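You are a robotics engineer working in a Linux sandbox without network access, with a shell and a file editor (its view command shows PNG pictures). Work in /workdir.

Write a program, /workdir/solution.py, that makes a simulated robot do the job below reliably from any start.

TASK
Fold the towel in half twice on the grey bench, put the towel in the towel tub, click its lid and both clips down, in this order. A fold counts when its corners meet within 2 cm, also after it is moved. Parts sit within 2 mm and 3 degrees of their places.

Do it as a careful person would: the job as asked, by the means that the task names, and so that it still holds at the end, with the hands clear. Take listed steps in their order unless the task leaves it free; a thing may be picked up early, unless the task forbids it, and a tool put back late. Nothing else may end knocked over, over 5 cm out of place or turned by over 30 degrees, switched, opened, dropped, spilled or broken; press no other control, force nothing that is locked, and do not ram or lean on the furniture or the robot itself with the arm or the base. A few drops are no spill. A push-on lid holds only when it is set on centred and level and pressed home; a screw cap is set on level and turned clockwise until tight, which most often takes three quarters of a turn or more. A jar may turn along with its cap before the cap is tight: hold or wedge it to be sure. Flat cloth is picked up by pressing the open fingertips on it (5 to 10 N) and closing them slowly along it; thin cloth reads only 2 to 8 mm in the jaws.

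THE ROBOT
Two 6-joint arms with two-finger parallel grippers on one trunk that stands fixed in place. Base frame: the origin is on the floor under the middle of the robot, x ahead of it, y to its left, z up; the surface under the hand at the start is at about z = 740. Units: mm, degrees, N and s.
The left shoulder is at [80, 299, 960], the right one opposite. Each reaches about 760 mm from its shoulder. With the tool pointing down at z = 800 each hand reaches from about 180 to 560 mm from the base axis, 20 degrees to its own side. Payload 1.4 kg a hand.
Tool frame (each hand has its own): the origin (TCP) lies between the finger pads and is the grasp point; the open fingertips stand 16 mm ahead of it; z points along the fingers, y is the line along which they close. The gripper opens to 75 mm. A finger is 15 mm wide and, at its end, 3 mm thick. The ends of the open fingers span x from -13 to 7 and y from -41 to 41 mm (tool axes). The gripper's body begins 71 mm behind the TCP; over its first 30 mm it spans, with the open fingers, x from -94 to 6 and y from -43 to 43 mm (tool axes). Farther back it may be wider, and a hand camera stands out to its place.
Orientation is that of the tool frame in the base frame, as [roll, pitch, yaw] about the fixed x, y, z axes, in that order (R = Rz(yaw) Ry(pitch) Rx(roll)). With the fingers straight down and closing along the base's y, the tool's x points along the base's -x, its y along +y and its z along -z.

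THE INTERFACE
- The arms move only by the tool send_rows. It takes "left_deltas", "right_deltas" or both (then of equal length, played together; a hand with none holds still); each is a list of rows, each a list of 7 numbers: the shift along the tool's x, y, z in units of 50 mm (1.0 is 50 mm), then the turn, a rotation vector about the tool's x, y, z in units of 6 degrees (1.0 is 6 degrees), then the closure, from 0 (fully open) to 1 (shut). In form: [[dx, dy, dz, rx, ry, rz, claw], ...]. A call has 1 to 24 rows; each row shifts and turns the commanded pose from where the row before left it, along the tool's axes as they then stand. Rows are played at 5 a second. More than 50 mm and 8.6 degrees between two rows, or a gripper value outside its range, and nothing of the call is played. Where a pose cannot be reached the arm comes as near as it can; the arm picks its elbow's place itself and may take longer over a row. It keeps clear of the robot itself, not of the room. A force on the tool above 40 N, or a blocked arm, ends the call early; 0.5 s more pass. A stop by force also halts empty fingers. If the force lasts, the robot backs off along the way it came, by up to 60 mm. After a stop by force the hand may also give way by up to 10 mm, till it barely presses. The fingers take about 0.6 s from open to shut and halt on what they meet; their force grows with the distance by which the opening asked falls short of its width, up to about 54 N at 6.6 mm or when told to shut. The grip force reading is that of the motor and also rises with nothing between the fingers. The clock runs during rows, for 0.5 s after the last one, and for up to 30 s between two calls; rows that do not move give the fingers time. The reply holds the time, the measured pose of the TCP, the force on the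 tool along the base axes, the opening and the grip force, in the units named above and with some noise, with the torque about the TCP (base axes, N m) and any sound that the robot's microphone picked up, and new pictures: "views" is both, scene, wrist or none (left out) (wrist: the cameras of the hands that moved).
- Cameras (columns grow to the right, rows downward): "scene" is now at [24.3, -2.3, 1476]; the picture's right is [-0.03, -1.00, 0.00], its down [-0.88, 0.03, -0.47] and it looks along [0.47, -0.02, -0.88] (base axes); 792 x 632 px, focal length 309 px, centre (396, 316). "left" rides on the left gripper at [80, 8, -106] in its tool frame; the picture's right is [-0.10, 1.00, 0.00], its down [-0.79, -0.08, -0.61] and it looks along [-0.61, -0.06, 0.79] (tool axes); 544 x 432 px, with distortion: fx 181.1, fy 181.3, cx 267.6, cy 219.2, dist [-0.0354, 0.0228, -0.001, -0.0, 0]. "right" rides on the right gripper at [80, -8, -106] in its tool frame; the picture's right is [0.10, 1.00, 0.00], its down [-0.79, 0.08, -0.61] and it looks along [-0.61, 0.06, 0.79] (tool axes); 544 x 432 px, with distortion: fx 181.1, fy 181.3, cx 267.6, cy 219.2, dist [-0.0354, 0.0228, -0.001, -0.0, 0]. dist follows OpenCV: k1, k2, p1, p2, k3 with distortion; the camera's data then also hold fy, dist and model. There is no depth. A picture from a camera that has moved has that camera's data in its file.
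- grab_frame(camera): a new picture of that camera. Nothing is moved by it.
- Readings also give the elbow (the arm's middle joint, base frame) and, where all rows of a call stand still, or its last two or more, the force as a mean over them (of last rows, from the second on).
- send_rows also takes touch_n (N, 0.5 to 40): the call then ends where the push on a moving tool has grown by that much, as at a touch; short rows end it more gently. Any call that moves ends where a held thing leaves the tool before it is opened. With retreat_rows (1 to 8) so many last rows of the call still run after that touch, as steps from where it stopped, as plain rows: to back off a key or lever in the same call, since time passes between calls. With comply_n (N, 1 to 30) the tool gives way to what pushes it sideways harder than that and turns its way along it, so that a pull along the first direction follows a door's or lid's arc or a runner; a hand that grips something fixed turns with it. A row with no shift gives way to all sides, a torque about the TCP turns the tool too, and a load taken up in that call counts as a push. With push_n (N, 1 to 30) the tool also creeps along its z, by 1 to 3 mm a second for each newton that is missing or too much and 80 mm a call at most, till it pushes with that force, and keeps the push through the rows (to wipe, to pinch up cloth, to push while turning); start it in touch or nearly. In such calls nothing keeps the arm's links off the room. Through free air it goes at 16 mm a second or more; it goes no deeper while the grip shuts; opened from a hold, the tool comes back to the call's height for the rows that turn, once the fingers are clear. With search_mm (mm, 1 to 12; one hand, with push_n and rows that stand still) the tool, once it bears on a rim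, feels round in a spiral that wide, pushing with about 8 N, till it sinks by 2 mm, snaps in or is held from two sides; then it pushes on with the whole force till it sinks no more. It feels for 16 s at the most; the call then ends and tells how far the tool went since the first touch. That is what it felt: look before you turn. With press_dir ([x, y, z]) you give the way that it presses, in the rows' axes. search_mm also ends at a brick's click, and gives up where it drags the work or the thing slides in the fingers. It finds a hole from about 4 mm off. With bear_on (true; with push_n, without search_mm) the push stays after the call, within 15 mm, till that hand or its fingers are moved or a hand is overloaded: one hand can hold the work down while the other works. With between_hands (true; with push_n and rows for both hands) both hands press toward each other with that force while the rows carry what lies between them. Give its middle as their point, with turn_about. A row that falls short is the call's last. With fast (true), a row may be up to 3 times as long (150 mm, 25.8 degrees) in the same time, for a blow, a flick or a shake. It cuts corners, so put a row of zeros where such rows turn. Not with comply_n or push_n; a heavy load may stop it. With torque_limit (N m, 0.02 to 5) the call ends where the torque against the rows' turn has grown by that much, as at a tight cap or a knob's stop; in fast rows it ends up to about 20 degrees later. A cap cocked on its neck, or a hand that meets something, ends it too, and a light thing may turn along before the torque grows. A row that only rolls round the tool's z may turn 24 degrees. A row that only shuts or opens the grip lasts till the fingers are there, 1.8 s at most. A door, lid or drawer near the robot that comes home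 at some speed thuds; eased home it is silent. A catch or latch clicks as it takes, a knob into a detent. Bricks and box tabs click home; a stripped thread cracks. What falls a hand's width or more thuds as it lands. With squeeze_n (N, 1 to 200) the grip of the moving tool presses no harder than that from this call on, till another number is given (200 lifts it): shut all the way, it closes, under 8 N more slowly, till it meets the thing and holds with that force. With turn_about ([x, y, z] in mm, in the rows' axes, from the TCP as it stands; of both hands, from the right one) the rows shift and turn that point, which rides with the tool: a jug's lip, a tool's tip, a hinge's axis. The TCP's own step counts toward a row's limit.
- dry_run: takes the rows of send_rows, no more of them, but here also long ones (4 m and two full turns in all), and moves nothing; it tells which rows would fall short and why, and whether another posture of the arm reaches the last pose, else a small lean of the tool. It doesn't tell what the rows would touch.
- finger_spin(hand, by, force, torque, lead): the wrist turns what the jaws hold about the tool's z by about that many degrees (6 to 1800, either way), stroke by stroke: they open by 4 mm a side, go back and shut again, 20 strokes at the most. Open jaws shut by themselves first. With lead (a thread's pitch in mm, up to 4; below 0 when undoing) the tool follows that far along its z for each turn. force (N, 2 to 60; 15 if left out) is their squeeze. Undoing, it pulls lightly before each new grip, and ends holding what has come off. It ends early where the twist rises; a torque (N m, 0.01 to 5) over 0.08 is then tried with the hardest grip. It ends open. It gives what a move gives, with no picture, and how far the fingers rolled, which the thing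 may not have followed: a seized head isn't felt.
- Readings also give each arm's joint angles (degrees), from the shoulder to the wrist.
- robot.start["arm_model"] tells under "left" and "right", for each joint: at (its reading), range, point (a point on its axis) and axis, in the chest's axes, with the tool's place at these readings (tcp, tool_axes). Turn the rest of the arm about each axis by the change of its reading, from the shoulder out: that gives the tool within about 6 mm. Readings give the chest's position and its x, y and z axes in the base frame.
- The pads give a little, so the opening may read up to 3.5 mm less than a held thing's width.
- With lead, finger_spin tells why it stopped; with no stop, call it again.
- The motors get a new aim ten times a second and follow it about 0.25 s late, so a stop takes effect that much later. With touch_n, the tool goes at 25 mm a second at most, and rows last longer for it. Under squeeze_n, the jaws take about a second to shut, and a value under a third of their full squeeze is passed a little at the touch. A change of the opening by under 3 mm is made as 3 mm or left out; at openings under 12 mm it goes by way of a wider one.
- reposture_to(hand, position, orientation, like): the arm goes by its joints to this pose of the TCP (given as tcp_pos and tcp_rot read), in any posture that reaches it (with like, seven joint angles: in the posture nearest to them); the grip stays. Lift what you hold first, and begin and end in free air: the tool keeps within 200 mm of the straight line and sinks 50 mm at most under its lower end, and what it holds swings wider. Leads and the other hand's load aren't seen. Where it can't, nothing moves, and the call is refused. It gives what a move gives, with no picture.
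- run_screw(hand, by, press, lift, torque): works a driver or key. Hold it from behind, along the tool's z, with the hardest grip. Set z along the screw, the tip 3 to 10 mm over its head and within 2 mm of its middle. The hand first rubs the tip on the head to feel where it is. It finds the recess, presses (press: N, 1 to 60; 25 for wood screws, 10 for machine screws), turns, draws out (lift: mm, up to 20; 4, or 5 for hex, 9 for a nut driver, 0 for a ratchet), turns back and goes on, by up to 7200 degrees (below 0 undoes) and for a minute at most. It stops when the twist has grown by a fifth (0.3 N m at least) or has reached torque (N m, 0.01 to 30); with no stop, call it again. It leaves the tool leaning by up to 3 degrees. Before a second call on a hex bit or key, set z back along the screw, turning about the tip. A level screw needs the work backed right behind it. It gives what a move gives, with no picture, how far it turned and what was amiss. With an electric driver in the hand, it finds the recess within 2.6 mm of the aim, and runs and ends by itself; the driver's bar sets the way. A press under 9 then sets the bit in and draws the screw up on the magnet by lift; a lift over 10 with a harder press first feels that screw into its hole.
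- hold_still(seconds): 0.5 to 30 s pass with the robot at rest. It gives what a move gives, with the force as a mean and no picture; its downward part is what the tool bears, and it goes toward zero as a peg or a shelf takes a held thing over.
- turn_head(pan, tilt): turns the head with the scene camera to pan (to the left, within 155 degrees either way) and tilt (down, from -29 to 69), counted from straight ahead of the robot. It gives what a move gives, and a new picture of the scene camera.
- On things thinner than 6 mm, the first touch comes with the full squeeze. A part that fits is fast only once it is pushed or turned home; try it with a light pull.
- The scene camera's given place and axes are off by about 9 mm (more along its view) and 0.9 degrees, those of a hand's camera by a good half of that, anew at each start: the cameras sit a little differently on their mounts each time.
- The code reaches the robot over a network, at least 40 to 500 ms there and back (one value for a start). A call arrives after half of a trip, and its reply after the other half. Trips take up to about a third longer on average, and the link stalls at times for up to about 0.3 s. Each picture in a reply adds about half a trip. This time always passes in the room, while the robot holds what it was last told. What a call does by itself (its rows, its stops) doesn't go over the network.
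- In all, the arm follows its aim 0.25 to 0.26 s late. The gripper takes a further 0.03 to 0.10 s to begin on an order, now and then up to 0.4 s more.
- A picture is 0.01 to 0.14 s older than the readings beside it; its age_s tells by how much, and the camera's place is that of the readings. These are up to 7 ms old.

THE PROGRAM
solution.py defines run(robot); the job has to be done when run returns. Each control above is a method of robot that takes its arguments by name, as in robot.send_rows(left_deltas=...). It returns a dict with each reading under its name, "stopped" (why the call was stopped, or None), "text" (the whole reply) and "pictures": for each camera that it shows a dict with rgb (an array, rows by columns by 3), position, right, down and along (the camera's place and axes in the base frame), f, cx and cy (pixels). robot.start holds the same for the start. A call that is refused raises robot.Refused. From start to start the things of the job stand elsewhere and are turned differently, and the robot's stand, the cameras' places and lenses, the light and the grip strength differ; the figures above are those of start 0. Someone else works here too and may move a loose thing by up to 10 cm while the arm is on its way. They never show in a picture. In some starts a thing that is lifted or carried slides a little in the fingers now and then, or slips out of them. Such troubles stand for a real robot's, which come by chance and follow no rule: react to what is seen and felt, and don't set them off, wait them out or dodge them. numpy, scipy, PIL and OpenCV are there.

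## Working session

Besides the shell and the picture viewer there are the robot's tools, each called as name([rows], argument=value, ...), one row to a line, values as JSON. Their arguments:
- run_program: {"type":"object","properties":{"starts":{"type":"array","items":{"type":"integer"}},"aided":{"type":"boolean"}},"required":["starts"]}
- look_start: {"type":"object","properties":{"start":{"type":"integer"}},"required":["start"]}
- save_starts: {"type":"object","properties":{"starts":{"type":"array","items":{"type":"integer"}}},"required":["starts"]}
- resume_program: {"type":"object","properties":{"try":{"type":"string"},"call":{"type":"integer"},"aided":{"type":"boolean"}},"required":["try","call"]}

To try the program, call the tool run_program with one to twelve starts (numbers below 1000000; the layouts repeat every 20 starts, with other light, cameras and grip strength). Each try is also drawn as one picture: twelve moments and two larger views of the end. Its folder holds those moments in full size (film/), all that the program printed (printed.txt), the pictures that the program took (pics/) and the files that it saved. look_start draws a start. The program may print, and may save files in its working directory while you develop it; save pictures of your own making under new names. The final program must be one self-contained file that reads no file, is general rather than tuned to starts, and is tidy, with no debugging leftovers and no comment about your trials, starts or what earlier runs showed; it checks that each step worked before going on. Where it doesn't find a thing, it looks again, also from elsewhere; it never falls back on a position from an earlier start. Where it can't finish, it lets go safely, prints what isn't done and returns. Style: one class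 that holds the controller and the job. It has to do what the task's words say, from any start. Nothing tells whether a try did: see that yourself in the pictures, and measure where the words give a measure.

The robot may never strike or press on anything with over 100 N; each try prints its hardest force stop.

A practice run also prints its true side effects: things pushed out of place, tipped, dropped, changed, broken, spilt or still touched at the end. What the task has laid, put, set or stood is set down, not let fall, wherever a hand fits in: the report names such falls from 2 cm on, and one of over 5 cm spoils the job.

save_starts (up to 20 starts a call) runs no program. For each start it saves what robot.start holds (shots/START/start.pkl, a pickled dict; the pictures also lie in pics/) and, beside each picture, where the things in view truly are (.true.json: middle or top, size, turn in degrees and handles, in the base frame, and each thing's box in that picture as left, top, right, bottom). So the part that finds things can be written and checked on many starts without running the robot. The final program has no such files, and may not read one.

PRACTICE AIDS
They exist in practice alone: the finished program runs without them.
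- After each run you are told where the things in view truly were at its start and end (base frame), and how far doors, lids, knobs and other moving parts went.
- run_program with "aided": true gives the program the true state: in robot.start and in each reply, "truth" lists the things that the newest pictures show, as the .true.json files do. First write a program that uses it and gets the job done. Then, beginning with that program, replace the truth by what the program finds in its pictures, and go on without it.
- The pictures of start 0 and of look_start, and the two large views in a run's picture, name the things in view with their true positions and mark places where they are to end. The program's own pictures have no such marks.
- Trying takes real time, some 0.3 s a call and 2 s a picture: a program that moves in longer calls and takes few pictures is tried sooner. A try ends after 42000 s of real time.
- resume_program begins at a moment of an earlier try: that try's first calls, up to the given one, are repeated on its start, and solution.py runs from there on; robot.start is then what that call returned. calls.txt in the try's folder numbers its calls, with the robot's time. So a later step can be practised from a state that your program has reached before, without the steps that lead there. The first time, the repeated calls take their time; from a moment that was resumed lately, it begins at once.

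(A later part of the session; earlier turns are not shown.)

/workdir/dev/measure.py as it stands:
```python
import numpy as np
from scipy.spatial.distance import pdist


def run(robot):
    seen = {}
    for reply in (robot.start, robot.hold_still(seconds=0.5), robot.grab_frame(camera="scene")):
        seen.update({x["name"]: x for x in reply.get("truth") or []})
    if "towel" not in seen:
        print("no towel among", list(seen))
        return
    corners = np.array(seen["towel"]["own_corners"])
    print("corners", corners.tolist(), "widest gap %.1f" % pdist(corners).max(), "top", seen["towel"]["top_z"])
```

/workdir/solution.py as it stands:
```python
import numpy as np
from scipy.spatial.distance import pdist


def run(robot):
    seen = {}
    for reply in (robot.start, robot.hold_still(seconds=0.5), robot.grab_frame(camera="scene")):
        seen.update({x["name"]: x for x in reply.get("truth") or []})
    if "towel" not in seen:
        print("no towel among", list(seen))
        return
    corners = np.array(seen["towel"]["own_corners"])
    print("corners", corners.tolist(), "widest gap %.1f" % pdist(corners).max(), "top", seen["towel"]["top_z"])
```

resume_program(try="130_start9294", call=139, aided=true)

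```text
start 9294: the program ran to its end; ended at 326 s after 2 calls; force stops 0; side effects: none; picture: runs/132_start9294/film.png
truly, at the start (base frame, mm): towel middle [414.0, -149.0, 742.0], its own corners [[266.0, -321.0, 743.0], [546.0, -330.0, 741.0], [569.0, 21.0, 741.0], [274.0, 32.0, 741.0]], 94% lying open; grey bench top [519.0, 300.0, 740.0], turned -90.0 degrees; towel tub top [643.0, 203.0, 744.0], turned -171.0 degrees; towel tub middle [643.0, 203.0, 769.0], turned -171.0 degrees; blue tub lid middle [380.0, 209.0, 758.0], turned -91.0 degrees; right tub clip middle [378.0, 76.0, 754.0], turned to 99.9 degrees (shut 0.0, open 100.0); left tub clip middle [383.0, 341.0, 754.0], turned to 99.9 degrees (shut 0.0, open 100.0); crumpled t-shirt middle [422.0, 495.0, 770.0], its own corners (two of the hem, then the upper outer ends) [[345.0, 515.0, 742.0], [411.0, 466.0, 744.0], [410.0, 409.0, 741.0], [367.0, 584.0, 741.0]], the middle of its top edge [521.0, 470.0, 749.0], 18% lying open
truly, at the end (base frame, mm): towel middle [632.0, 203.0, 747.0], its own corners [[530.0, 249.0, 750.0], [530.0, 247.0, 745.0], [541.0, 247.0, 752.0], [534.0, 249.0, 751.0]], 26% lying open; grey bench top [519.0, 300.0, 740.0], turned -90.0 degrees; towel tub top [630.0, 201.0, 744.0], turned -171.0 degrees; towel tub middle [630.0, 201.0, 769.0], turned -171.0 degrees; blue tub lid middle [630.0, 201.0, 808.0], turned 9.0 degrees; crumpled t-shirt middle [422.0, 495.0, 770.0], its own corners (two of the hem, then the upper outer ends) [[345.0, 515.0, 742.0], [411.0, 466.0, 744.0], [410.0, 409.0, 741.0], [367.0, 584.0, 741.0]], the middle of its top edge [521.0, 470.0, 749.0], 18% lying open; folded orange t-shirt middle [422.0, 785.0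, 771.0], turned -89.0 degrees; folded orange t-shirt middle [431.0, 778.0, 750.0], turned -91.0 degrees
truly, parts that move: right tub clip turns from 0 (shut) to 100 (open) degrees: 99.9 at the start, -0 to 99.9 on the way, -0 at the end; left tub clip turns from 0 (shut) to 100 (open) degrees: 99.9 at the start, -0 to 99.9 on the way, -0 at the end; mailer front wall turns from 90 (shut) to 0 (open) degrees: 0 at the start, 0 to 0 on the way, 0 at the end
corners [[530.0, 249.0, 750.0], [530.0, 247.0, 745.0], [541.0, 247.0, 752.0], [534.0, 249.0, 751.0]] widest gap 13.0 top 759.0
```

resume_program(try="130_start9378", call=115, aided=true)

```text
start 9378: the program ran to its end; ended at 269 s after 2 calls; force stops 0; side effects: none; picture: runs/133_start9378/film.png
truly, at the start (base frame, mm): towel middle [460.0, -4.0, 742.0], its own corners [[305.0, -170.0, 743.0], [585.0, -190.0, 741.0], [621.0, 160.0, 741.0], [327.0, 182.0, 741.0]], 94% lying open; grey bench top [519.0, 450.0, 740.0], turned -90.0 degrees; towel tub top [646.0, 409.0, 744.0], turned -101.0 degrees; towel tub middle [646.0, 409.0, 769.0], turned -101.0 degrees; blue tub lid middle [390.0, 349.0, 758.0], turned -89.0 degrees; right tub clip middle [392.0, 216.0, 754.0], turned to 99.9 degrees (shut 0.0, open 100.0); left tub clip middle [388.0, 482.0, 754.0], turned to 99.9 degrees (shut 0.0, open 100.0); crumpled t-shirt middle [422.0, 645.0, 770.0], its own corners (two of the hem, then the upper outer ends) [[345.0, 665.0, 742.0], [411.0, 616.0, 744.0], [410.0, 559.0, 741.0], [367.0, 734.0, 741.0]], the middle of its top edge [521.0, 620.0, 749.0], 18% lying open
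truly, at the end (base frame, mm): towel middle [639.0, 385.0, 749.0], its own corners [[721.0, 463.0, 749.0], [718.0, 461.0, 745.0], [712.0, 460.0, 751.0], [719.0, 462.0, 750.0]], 26% lying open; grey bench top [519.0, 450.0, 740.0], turned -90.0 degrees; towel tub top [644.0, 403.0, 744.0], turned -101.0 degrees; towel tub middle [644.0, 403.0, 769.0], turned -101.0 degrees; blue tub lid middle [644.0, 403.0, 808.0], turned -101.0 degrees; crumpled t-shirt middle [422.0, 645.0, 770.0], its own corners (two of the hem, then the upper outer ends) [[345.0, 665.0, 742.0], [411.0, 616.0, 744.0], [410.0, 559.0, 741.0], [367.0, 734.0, 741.0]], the middle of its top edge [521.0, 620.0, 749.0], 18% lying open
truly, parts that move: right tub clip turns from 0 (shut) to 100 (open) degrees: 99.9 at the start, -0 to 99.9 on the way, -0 at the end; left tub clip turns from 0 (shut) to 100 (open) degrees: 99.9 at the start, -0 to 99.9 on the way, -0 at the end; mailer front wall turns from 90 (shut) to 0 (open) degrees: 0 at the start, 0 to 0 on the way, 0 at the end
corners [[721.0, 463.0, 749.0], [718.0, 461.0, 745.0], [712.0, 460.0, 751.0], [719.0, 462.0, 750.0]] widest gap 9.7 top 776.0
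```

resume_program(try="130_start9399", call=116, aided=true)

```text
start 9399: the program ran to its end; ended at 316 s after 2 calls; force stops 0; side effects: none; picture: runs/134_start9399/film.png
truly, at the start (base frame, mm): towel middle [370.0, -190.0, 742.0], its own corners [[233.0, -372.0, 743.0], [513.0, -362.0, 741.0], [513.0, -11.0, 741.0], [218.0, -19.0, 741.0]], 94% lying open; grey bench top [469.0, 250.0, 740.0], turned -90.0 degrees; towel tub top [620.0, 154.0, 744.0], turned -92.0 degrees; towel tub middle [620.0, 154.0, 769.0], turned -92.0 degrees; blue tub lid middle [355.0, 149.0, 758.0], turned -92.0 degrees; right tub clip middle [351.0, 17.0, 754.0], turned to 99.9 degrees (shut 0.0, open 100.0); left tub clip middle [359.0, 282.0, 754.0], turned to 99.9 degrees (shut 0.0, open 100.0); crumpled t-shirt middle [372.0, 445.0, 770.0], its own corners (two of the hem, then the upper outer ends) [[295.0, 465.0, 742.0], [361.0, 416.0, 744.0], [360.0, 359.0, 741.0], [317.0, 534.0, 741.0]], the middle of its top edge [471.0, 420.0, 749.0], 18% lying open
truly, at the end (base frame, mm): towel middle [612.0, 143.0, 748.0], its own corners [[679.0, 230.0, 749.0], [678.0, 229.0, 745.0], [672.0, 225.0, 751.0], [679.0, 227.0, 750.0]], 26% lying open; grey bench top [469.0, 250.0, 740.0], turned -90.0 degrees; towel tub top [610.0, 154.0, 744.0], turned -92.0 degrees; towel tub middle [610.0, 154.0, 769.0], turned -92.0 degrees; blue tub lid middle [610.0, 154.0, 808.0], turned -92.0 degrees; crumpled t-shirt middle [372.0, 445.0, 770.0], its own corners (two of the hem, then the upper outer ends) [[295.0, 465.0, 742.0], [361.0, 416.0, 744.0], [360.0, 359.0, 741.0], [317.0, 534.0, 741.0]], the middle of its top edge [471.0, 420.0, 749.0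], 18% lying open; folded orange t-shirt middle [372.0, 735.0, 771.0], turned -89.0 degrees; folded orange t-shirt middle [381.0, 728.0, 750.0], turned -91.0 degrees
truly, parts that move: right tub clip turns from 0 (shut) to 100 (open) degrees: 99.9 at the start, -0 to 99.9 on the way, -0 at the end; left tub clip turns from 0 (shut) to 100 (open) degrees: 99.9 at the start, -0 to 99.9 on the way, -0 at the end
corners [[679.0, 230.0, 749.0], [678.0, 229.0, 745.0], [672.0, 225.0, 751.0], [679.0, 227.0, 750.0]] widest gap 9.4 top 760.0
```

resume_program(try="130_start9210", call=112, aided=true)

```text
start 9210: the program ran to its end; ended at 266 s after 2 calls; force stops 0; side effects: none; picture: runs/135_start9210/film.png
truly, at the start (base frame, mm): towel middle [401.0, -167.0, 742.0], its own corners [[258.0, -343.0, 743.0], [539.0, -343.0, 741.0], [550.0, 8.0, 741.0], [255.0, 10.0, 741.0]], 93% lying open; grey bench top [469.0, 300.0, 740.0], turned -90.0 degrees; towel tub top [584.0, 193.0, 744.0], turned 93.0 degrees; towel tub middle [584.0, 193.0, 769.0], turned 93.0 degrees; blue tub lid middle [340.0, 162.0, 758.0], turned -87.0 degrees; crumpled t-shirt middle [372.0, 495.0, 770.0], its own corners (two of the hem, then the upper outer ends) [[295.0, 515.0, 742.0], [361.0, 466.0, 744.0], [360.0, 409.0, 741.0], [317.0, 584.0, 741.0]], the middle of its top edge [471.0, 470.0, 749.0], 18% lying open; left tub clip middle [334.0, 294.0, 754.0], turned to 99.9 degrees (shut 0.0, open 100.0); right tub clip middle [347.0, 30.0, 754.0], turned to 99.9 degrees (shut 0.0, open 100.0); folded orange t-shirt middle [372.0, 785.0, 771.0], turned -89.0 degrees; folded orange t-shirt middle [381.0, 778.0, 750.0], turned -91.0 degrees
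truly, at the end (base frame, mm): towel middle [569.0, 176.0, 750.0], its own corners [[624.0, 272.0, 750.0], [617.0, 273.0, 745.0], [615.0, 269.0, 752.0], [620.0, 271.0, 751.0]], 25% lying open; grey bench top [469.0, 300.0, 740.0], turned -90.0 degrees; towel tub middle [569.0, 187.0, 769.0], turned 93.0 degrees; blue tub lid middle [569.0, 187.0, 808.0], turned -87.0 degrees; crumpled t-shirt middle [372.0, 495.0, 770.0], its own corners (two of the hem, then the upper outer ends) [[295.0, 515.0, 742.0], [361.0, 466.0, 744.0], [360.0, 409.0, 741.0], [317.0, 584.0, 741.0]], the middle of its top edge [471.0, 470.0, 749.0], 18% lying open; folded orange t-shirt middle [372.0, 785.0, 771.0], turned -89.0 degrees; folded orange t-shirt middle [381.0, 778.0, 750.0], turned -91.0 degrees; left tub clip middle [562.0, 307.0, 785.0], turned to -0.0 degrees (shut 0.0, open 100.0)
truly, parts that move: left tub clip turns from 0 (shut) to 100 (open) degrees: 99.9 at the start, -0 to 99.9 on the way, -0 at the end; right tub clip turns from 0 (shut) to 100 (open) degrees: 99.9 at the start, -0 to 99.9 on the way, -0 at the end
corners [[624.0, 272.0, 750.0], [617.0, 273.0, 745.0], [615.0, 269.0, 752.0], [620.0, 271.0, 751.0]] widest gap 9.7 top 772.0
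```

```bash
cd /workdir/dev; cp clean_119.py ../solution.py; md5sum ../solution.py
```

```text
b23cb3bb0662c5f7a26fbd92dfb0fe79  ../solution.py
```

```bash
cd /workdir/dev; cp measure.py ../solution.py
```

```text
(no output)
```

resume_program(try="130_start9231", call=136, aided=true)

```text
start 9231: the program ran to its end; ended at 309 s after 2 calls; force stops 0; side effects: none; picture: runs/136_start9231/film.png
truly, at the start (base frame, mm): towel middle [461.0, -158.0, 742.0], its own corners [[324.0, -340.0, 743.0], [605.0, -330.0, 741.0], [604.0, 22.0, 741.0], [309.0, 13.0, 741.0]], 94% lying open; grey bench top [519.0, 300.0, 740.0], turned -90.0 degrees; towel tub top [653.0, 190.0, 744.0], turned -9.0 degrees; towel tub middle [653.0, 190.0, 769.0], turned -9.0 degrees; blue tub lid middle [387.0, 178.0, 758.0], turned -91.0 degrees; right tub clip middle [384.0, 46.0, 754.0], turned to 99.9 degrees (shut 0.0, open 100.0); left tub clip middle [389.0, 311.0, 754.0], turned to 99.9 degrees (shut 0.0, open 100.0); crumpled t-shirt middle [422.0, 495.0, 770.0], its own corners (two of the hem, then the upper outer ends) [[345.0, 515.0, 742.0], [411.0, 466.0, 744.0], [410.0, 409.0, 741.0], [367.0, 584.0, 741.0]], the middle of its top edge [521.0, 470.0, 749.0], 18% lying open
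truly, at the end (base frame, mm): towel middle [653.0, 178.0, 747.0], its own corners [[582.0, 268.0, 749.0], [581.0, 261.0, 745.0], [585.0, 262.0, 752.0], [584.0, 265.0, 750.0]], 26% lying open; grey bench top [519.0, 300.0, 740.0], turned -90.0 degrees; towel tub top [648.0, 178.0, 744.0], turned -10.0 degrees; towel tub middle [648.0, 178.0, 769.0], turned -10.0 degrees; blue tub lid middle [648.0, 178.0, 808.0], turned -10.0 degrees; crumpled t-shirt middle [422.0, 495.0, 770.0], its own corners (two of the hem, then the upper outer ends) [[345.0, 515.0, 742.0], [411.0, 466.0, 744.0], [410.0, 409.0, 741.0], [367.0, 584.0, 741.0]], the middle of its top edge [521.0, 470.0, 749.0], 18% lying open; folded orange t-shirt middle [422.0, 785.0, 771.0], turned -89.0 degrees; folded orange t-shirt middle [431.0, 778.0, 750.0], turned -91.0 degrees
truly, parts that move: right tub clip turns from 0 (shut) to 100 (open) degrees: 99.9 at the start, -0 to 99.9 on the way, -0 at the end; left tub clip turns from 0 (shut) to 100 (open) degrees: 99.9 at the start, -0 to 99.9 on the way, -0 at the end; mailer right front ear turns from 90 (shut) to 0 (open) degrees: -0 at the start, -0 to -0 on the way, -0 at the end; mailer front wall turns from 90 (shut) to 0 (open) degrees: 0 at the start, 0 to 0 on the way, 0 at the end
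corners [[582.0, 268.0, 749.0], [581.0, 261.0, 745.0], [585.0, 262.0, 752.0], [584.0, 265.0, 750.0]] widest gap 8.1 top 759.0
```

resume_program(try="130_start9252", call=129, aided=true)

```text
start 9252: the program ran to its end; ended at 340 s after 2 calls; force stops 0; side effects: none; picture: runs/137_start9252/film.png
truly, at the start (base frame, mm): towel middle [360.0, -105.0, 742.0], its own corners [[204.0, -270.0, 743.0], [483.0, -292.0, 741.0], [522.0, 57.0, 741.0], [228.0, 82.0, 741.0]], 94% lying open; grey bench top [469.0, 350.0, 740.0], turned -90.0 degrees; towel tub top [602.0, 313.0, 744.0], turned -81.0 degrees; towel tub middle [602.0, 313.0, 769.0], turned -81.0 degrees; blue tub lid middle [350.0, 229.0, 758.0], turned -92.0 degrees; right tub clip middle [345.0, 97.0, 754.0], turned to 99.9 degrees (shut 0.0, open 100.0); crumpled t-shirt middle [372.0, 545.0, 770.0], its own corners (two of the hem, then the upper outer ends) [[295.0, 565.0, 742.0], [361.0, 516.0, 744.0], [360.0, 459.0, 741.0], [317.0, 634.0, 741.0]], the middle of its top edge [471.0, 520.0, 749.0], 18% lying open; left tub clip middle [355.0, 362.0, 754.0], turned to 99.9 degrees (shut 0.0, open 100.0); folded orange t-shirt middle [372.0, 835.0, 771.0], turned -89.0 degrees; folded orange t-shirt middle [381.0, 828.0, 750.0], turned -91.0 degrees
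truly, at the end (base frame, mm): towel middle [582.0, 307.0, 747.0], its own corners [[631.0, 406.0, 750.0], [629.0, 405.0, 745.0], [629.0, 404.0, 752.0], [633.0, 405.0, 751.0]], 26% lying open; grey bench top [469.0, 350.0, 740.0], turned -90.0 degrees; towel tub middle [586.0, 316.0, 769.0], turned -81.0 degrees; blue tub lid middle [586.0, 316.0, 808.0], turned -81.0 degrees; crumpled t-shirt middle [372.0, 545.0, 770.0], its own corners (two of the hem, then the upper outer ends) [[295.0, 565.0, 742.0], [361.0, 516.0, 744.0], [360.0, 459.0, 741.0], [317.0, 634.0, 741.0]], the middle of its top edge [471.0, 520.0, 749.0], 18% lying open; folded orange t-shirt middle [372.0, 835.0, 771.0], turned -89.0 degrees; folded orange t-shirt middle [381.0, 828.0, 750.0], turned -91.0 degrees; left tub clip middle [566.0, 435.0, 785.0], turned to -0.0 degrees (shut 0.0, open 100.0)
truly, parts that move: right tub clip turns from 0 (shut) to 100 (open) degrees: 99.9 at the start, -0 to 99.9 on the way, -0 at the end; left tub clip turns from 0 (shut) to 100 (open) degrees: 99.9 at the start, -0 to 99.9 on the way, -0 at the end
corners [[631.0, 406.0, 750.0], [629.0, 405.0, 745.0], [629.0, 404.0, 752.0], [633.0, 405.0, 751.0]] widest gap 7.2 top 758.0
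```

resume_program(try="130_start9315", call=120, aided=true)

```text
start 9315: the program ran to its end; ended at 289 s after 2 calls; force stops 0; side effects: none; picture: runs/138_start9315/film.png
truly, at the start (base frame, mm): towel middle [518.0, -155.0, 742.0], its own corners [[375.0, -332.0, 743.0], [656.0, -332.0, 741.0], [667.0, 20.0, 741.0], [372.0, 21.0, 741.0]], 94% lying open; grey bench top [569.0, 300.0, 740.0], turned -90.0 degrees; towel tub top [696.0, 251.0, 744.0], turned 6.0 degrees; towel tub middle [696.0, 251.0, 769.0], turned 6.0 degrees; blue tub lid middle [429.0, 185.0, 758.0], turned -84.0 degrees; left tub clip middle [416.0, 316.0, 754.0], turned to 99.9 degrees (shut 0.0, open 100.0); right tub clip middle [442.0, 53.0, 754.0], turned to 99.9 degrees (shut 0.0, open 100.0); crumpled t-shirt middle [472.0, 495.0, 770.0], its own corners (two of the hem, then the upper outer ends) [[395.0, 515.0, 742.0], [461.0, 466.0, 744.0], [460.0, 409.0, 741.0], [417.0, 584.0, 741.0]], the middle of its top edge [571.0, 470.0, 749.0], 18% lying open
truly, at the end (base frame, mm): towel middle [705.0, 249.0, 747.0], its own corners [[607.0, 305.0, 749.0], [610.0, 305.0, 745.0], [617.0, 307.0, 753.0], [614.0, 311.0, 752.0]], 26% lying open; grey bench top [569.0, 300.0, 740.0], turned -90.0 degrees; towel tub top [688.0, 250.0, 744.0], turned 6.0 degrees; towel tub middle [688.0, 250.0, 769.0], turned 6.0 degrees; blue tub lid middle [688.0, 250.0, 808.0], turned 6.0 degrees; crumpled t-shirt middle [472.0, 495.0, 770.0], its own corners (two of the hem, then the upper outer ends) [[395.0, 515.0, 742.0], [461.0, 466.0, 744.0], [460.0, 409.0, 741.0], [417.0, 584.0, 741.0]], the middle of its top edge [571.0, 470.0, 749.0], 18% lying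 open; folded orange t-shirt middle [472.0, 785.0, 771.0], turned -89.0 degrees; folded orange t-shirt middle [481.0, 778.0, 750.0], turned -91.0 degrees
truly, parts that move: left tub clip turns from 0 (shut) to 100 (open) degrees: 99.9 at the start, -0 to 99.9 on the way, -0 at the end; right tub clip turns from 0 (shut) to 100 (open) degrees: 99.9 at the start, -0 to 99.9 on the way, -0 at the end; mailer right front ear turns from 90 (shut) to 0 (open) degrees: -0 at the start, -0 to -0 on the way, -0 at the end; mailer front wall turns from 90 (shut) to 0 (open) degrees: 0 at the start, 0 to 0 on the way, 0 at the end
corners [[607.0, 305.0, 749.0], [610.0, 305.0, 745.0], [617.0, 307.0, 753.0], [614.0, 311.0, 752.0]] widest gap 11.0 top 758.0
```

resume_program(try="130_start9336", call=116, aided=true)

```text
start 9336: the program ran to its end; ended at 274 s after 2 calls; force stops 0; side effects: none; picture: runs/139_start9336/film.png
truly, at the start (base frame, mm): towel middle [395.0, -116.0, 742.0], its own corners [[253.0, -294.0, 743.0], [534.0, -292.0, 741.0], [543.0, 59.0, 741.0], [248.0, 59.0, 741.0]], 93% lying open; grey bench top [469.0, 350.0, 740.0], turned -90.0 degrees; towel tub top [600.0, 267.0, 744.0], turned -85.0 degrees; towel tub middle [600.0, 267.0, 769.0], turned -85.0 degrees; blue tub lid middle [336.0, 231.0, 758.0], turned 84.0 degrees; left tub clip middle [322.0, 99.0, 754.0], turned to 99.8 degrees (shut 0.0, open 100.0); right tub clip middle [350.0, 363.0, 754.0], turned to 99.8 degrees (shut 0.0, open 100.0); crumpled t-shirt middle [372.0, 545.0, 770.0], its own corners (two of the hem, then the upper outer ends) [[295.0, 565.0, 742.0], [361.0, 516.0, 744.0], [360.0, 459.0, 741.0], [317.0, 634.0, 741.0]],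 the middle of its top edge [471.0, 520.0, 749.0], 18% lying open
truly, at the end (base frame, mm): towel middle [588.0, 260.0, 747.0], its own corners [[648.0, 354.0, 749.0], [647.0, 353.0, 745.0], [648.0, 349.0, 752.0], [651.0, 353.0, 750.0]], 26% lying open; grey bench top [469.0, 350.0, 740.0], turned -90.0 degrees; towel tub top [587.0, 270.0, 744.0], turned -84.0 degrees; towel tub middle [587.0, 270.0, 769.0], turned -84.0 degrees; blue tub lid middle [587.0, 270.0, 808.0], turned 96.0 degrees; crumpled t-shirt middle [372.0, 545.0, 770.0], its own corners (two of the hem, then the upper outer ends) [[295.0, 565.0, 742.0], [361.0, 516.0, 744.0], [360.0, 459.0, 741.0], [317.0, 634.0, 741.0]], the middle of its top edge [471.0, 520.0, 749.0], 18% lying open; folded orange t-shirt middle [372.0, 835.0, 771.0], turned -89.0 degrees; folded orange t-shirt middle [381.0, 828.0, 750.0], turned -91.0 degrees; right tub clip middle [575.0, 390.0, 785.0], turned to -0.0 degrees (shut 0.0, open 100.0)
truly, parts that move: left tub clip turns from 0 (shut) to 100 (open) degrees: 99.8 at the start, -0 to 99.8 on the way, -0 at the end; right tub clip turns from 0 (shut) to 100 (open) degrees: 99.8 at the start, -0 to 99.8 on the way, -0 at the end
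corners [[648.0, 354.0, 749.0], [647.0, 353.0, 745.0], [648.0, 349.0, 752.0], [651.0, 353.0, 750.0]] widest gap 8.1 top 758.0
```

resume_program(try="130_start9357", call=113, aided=true)

```text
start 9357: the program ran to its end; ended at 281 s after 2 calls; force stops 0; side effects: none; picture: runs/140_start9357/film.png
truly, at the start (base frame, mm): towel middle [428.0, -167.0, 742.0], its own corners [[268.0, -328.0, 743.0], [547.0, -357.0, 741.0], [594.0, -9.0, 741.0], [301.0, 23.0, 741.0]], 94% lying open; grey bench top [469.0, 250.0, 740.0], turned -90.0 degrees; towel tub top [607.0, 186.0, 744.0], turned -84.0 degrees; towel tub middle [607.0, 186.0, 769.0], turned -84.0 degrees; blue tub lid middle [346.0, 156.0, 758.0], turned -89.0 degrees; right tub clip middle [349.0, 23.0, 754.0], turned to 99.9 degrees (shut 0.0, open 100.0); crumpled t-shirt middle [372.0, 445.0, 770.0], its own corners (two of the hem, then the upper outer ends) [[295.0, 465.0, 742.0], [361.0, 416.0, 744.0], [360.0, 359.0, 741.0], [317.0, 534.0, 741.0]], the middle of its top edge [471.0, 420.0, 749.0], 18% lying open; left tub clip middle [343.0, 288.0, 754.0], turned to 99.9 degrees (shut 0.0, open 100.0); folded orange t-shirt middle [372.0, 735.0, 771.0], turned -89.0 degrees; folded orange t-shirt middle [381.0, 728.0, 750.0], turned -91.0 degrees
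truly, at the end (base frame, mm): towel middle [592.0, 166.0, 747.0], its own corners [[647.0, 264.0, 750.0], [647.0, 262.0, 745.0], [647.0, 258.0, 752.0], [651.0, 260.0, 751.0]], 27% lying open; grey bench top [469.0, 250.0, 740.0], turned -90.0 degrees; towel tub middle [595.0, 184.0, 769.0], turned -83.0 degrees; blue tub lid middle [595.0, 184.0, 808.0], turned -83.0 degrees; crumpled t-shirt middle [372.0, 445.0, 770.0], its own corners (two of the hem, then the upper outer ends) [[295.0, 465.0, 742.0], [361.0, 416.0, 744.0], [360.0, 359.0, 741.0], [317.0, 534.0, 741.0]], the middle of its top edge [471.0, 420.0, 749.0], 18% lying open; folded orange t-shirt middle [372.0, 735.0, 771.0], turned -89.0 degrees; folded orange t-shirt middle [381.0, 728.0, 750.0], turned -91.0 degrees
truly, parts that move: right tub clip turns from 0 (shut) to 100 (open) degrees: 99.9 at the start, -0 to 99.9 on the way, -0 at the end; left tub clip turns from 0 (shut) to 100 (open) degrees: 99.9 at the start, -0 to 99.9 on the way, -0 at the end
corners [[647.0, 264.0, 750.0], [647.0, 262.0, 745.0], [647.0, 258.0, 752.0], [651.0, 260.0, 751.0]] widest gap 8.1 top 758.0
```

```bash
cd /workdir/dev; cp clean_119.py ../solution.py; md5sum ../solution.py clean_119.py
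```

```text
b23cb3bb0662c5f7a26fbd92dfb0fe79  ../solution.py
b23cb3bb0662c5f7a26fbd92dfb0fe79  clean_119.py
```

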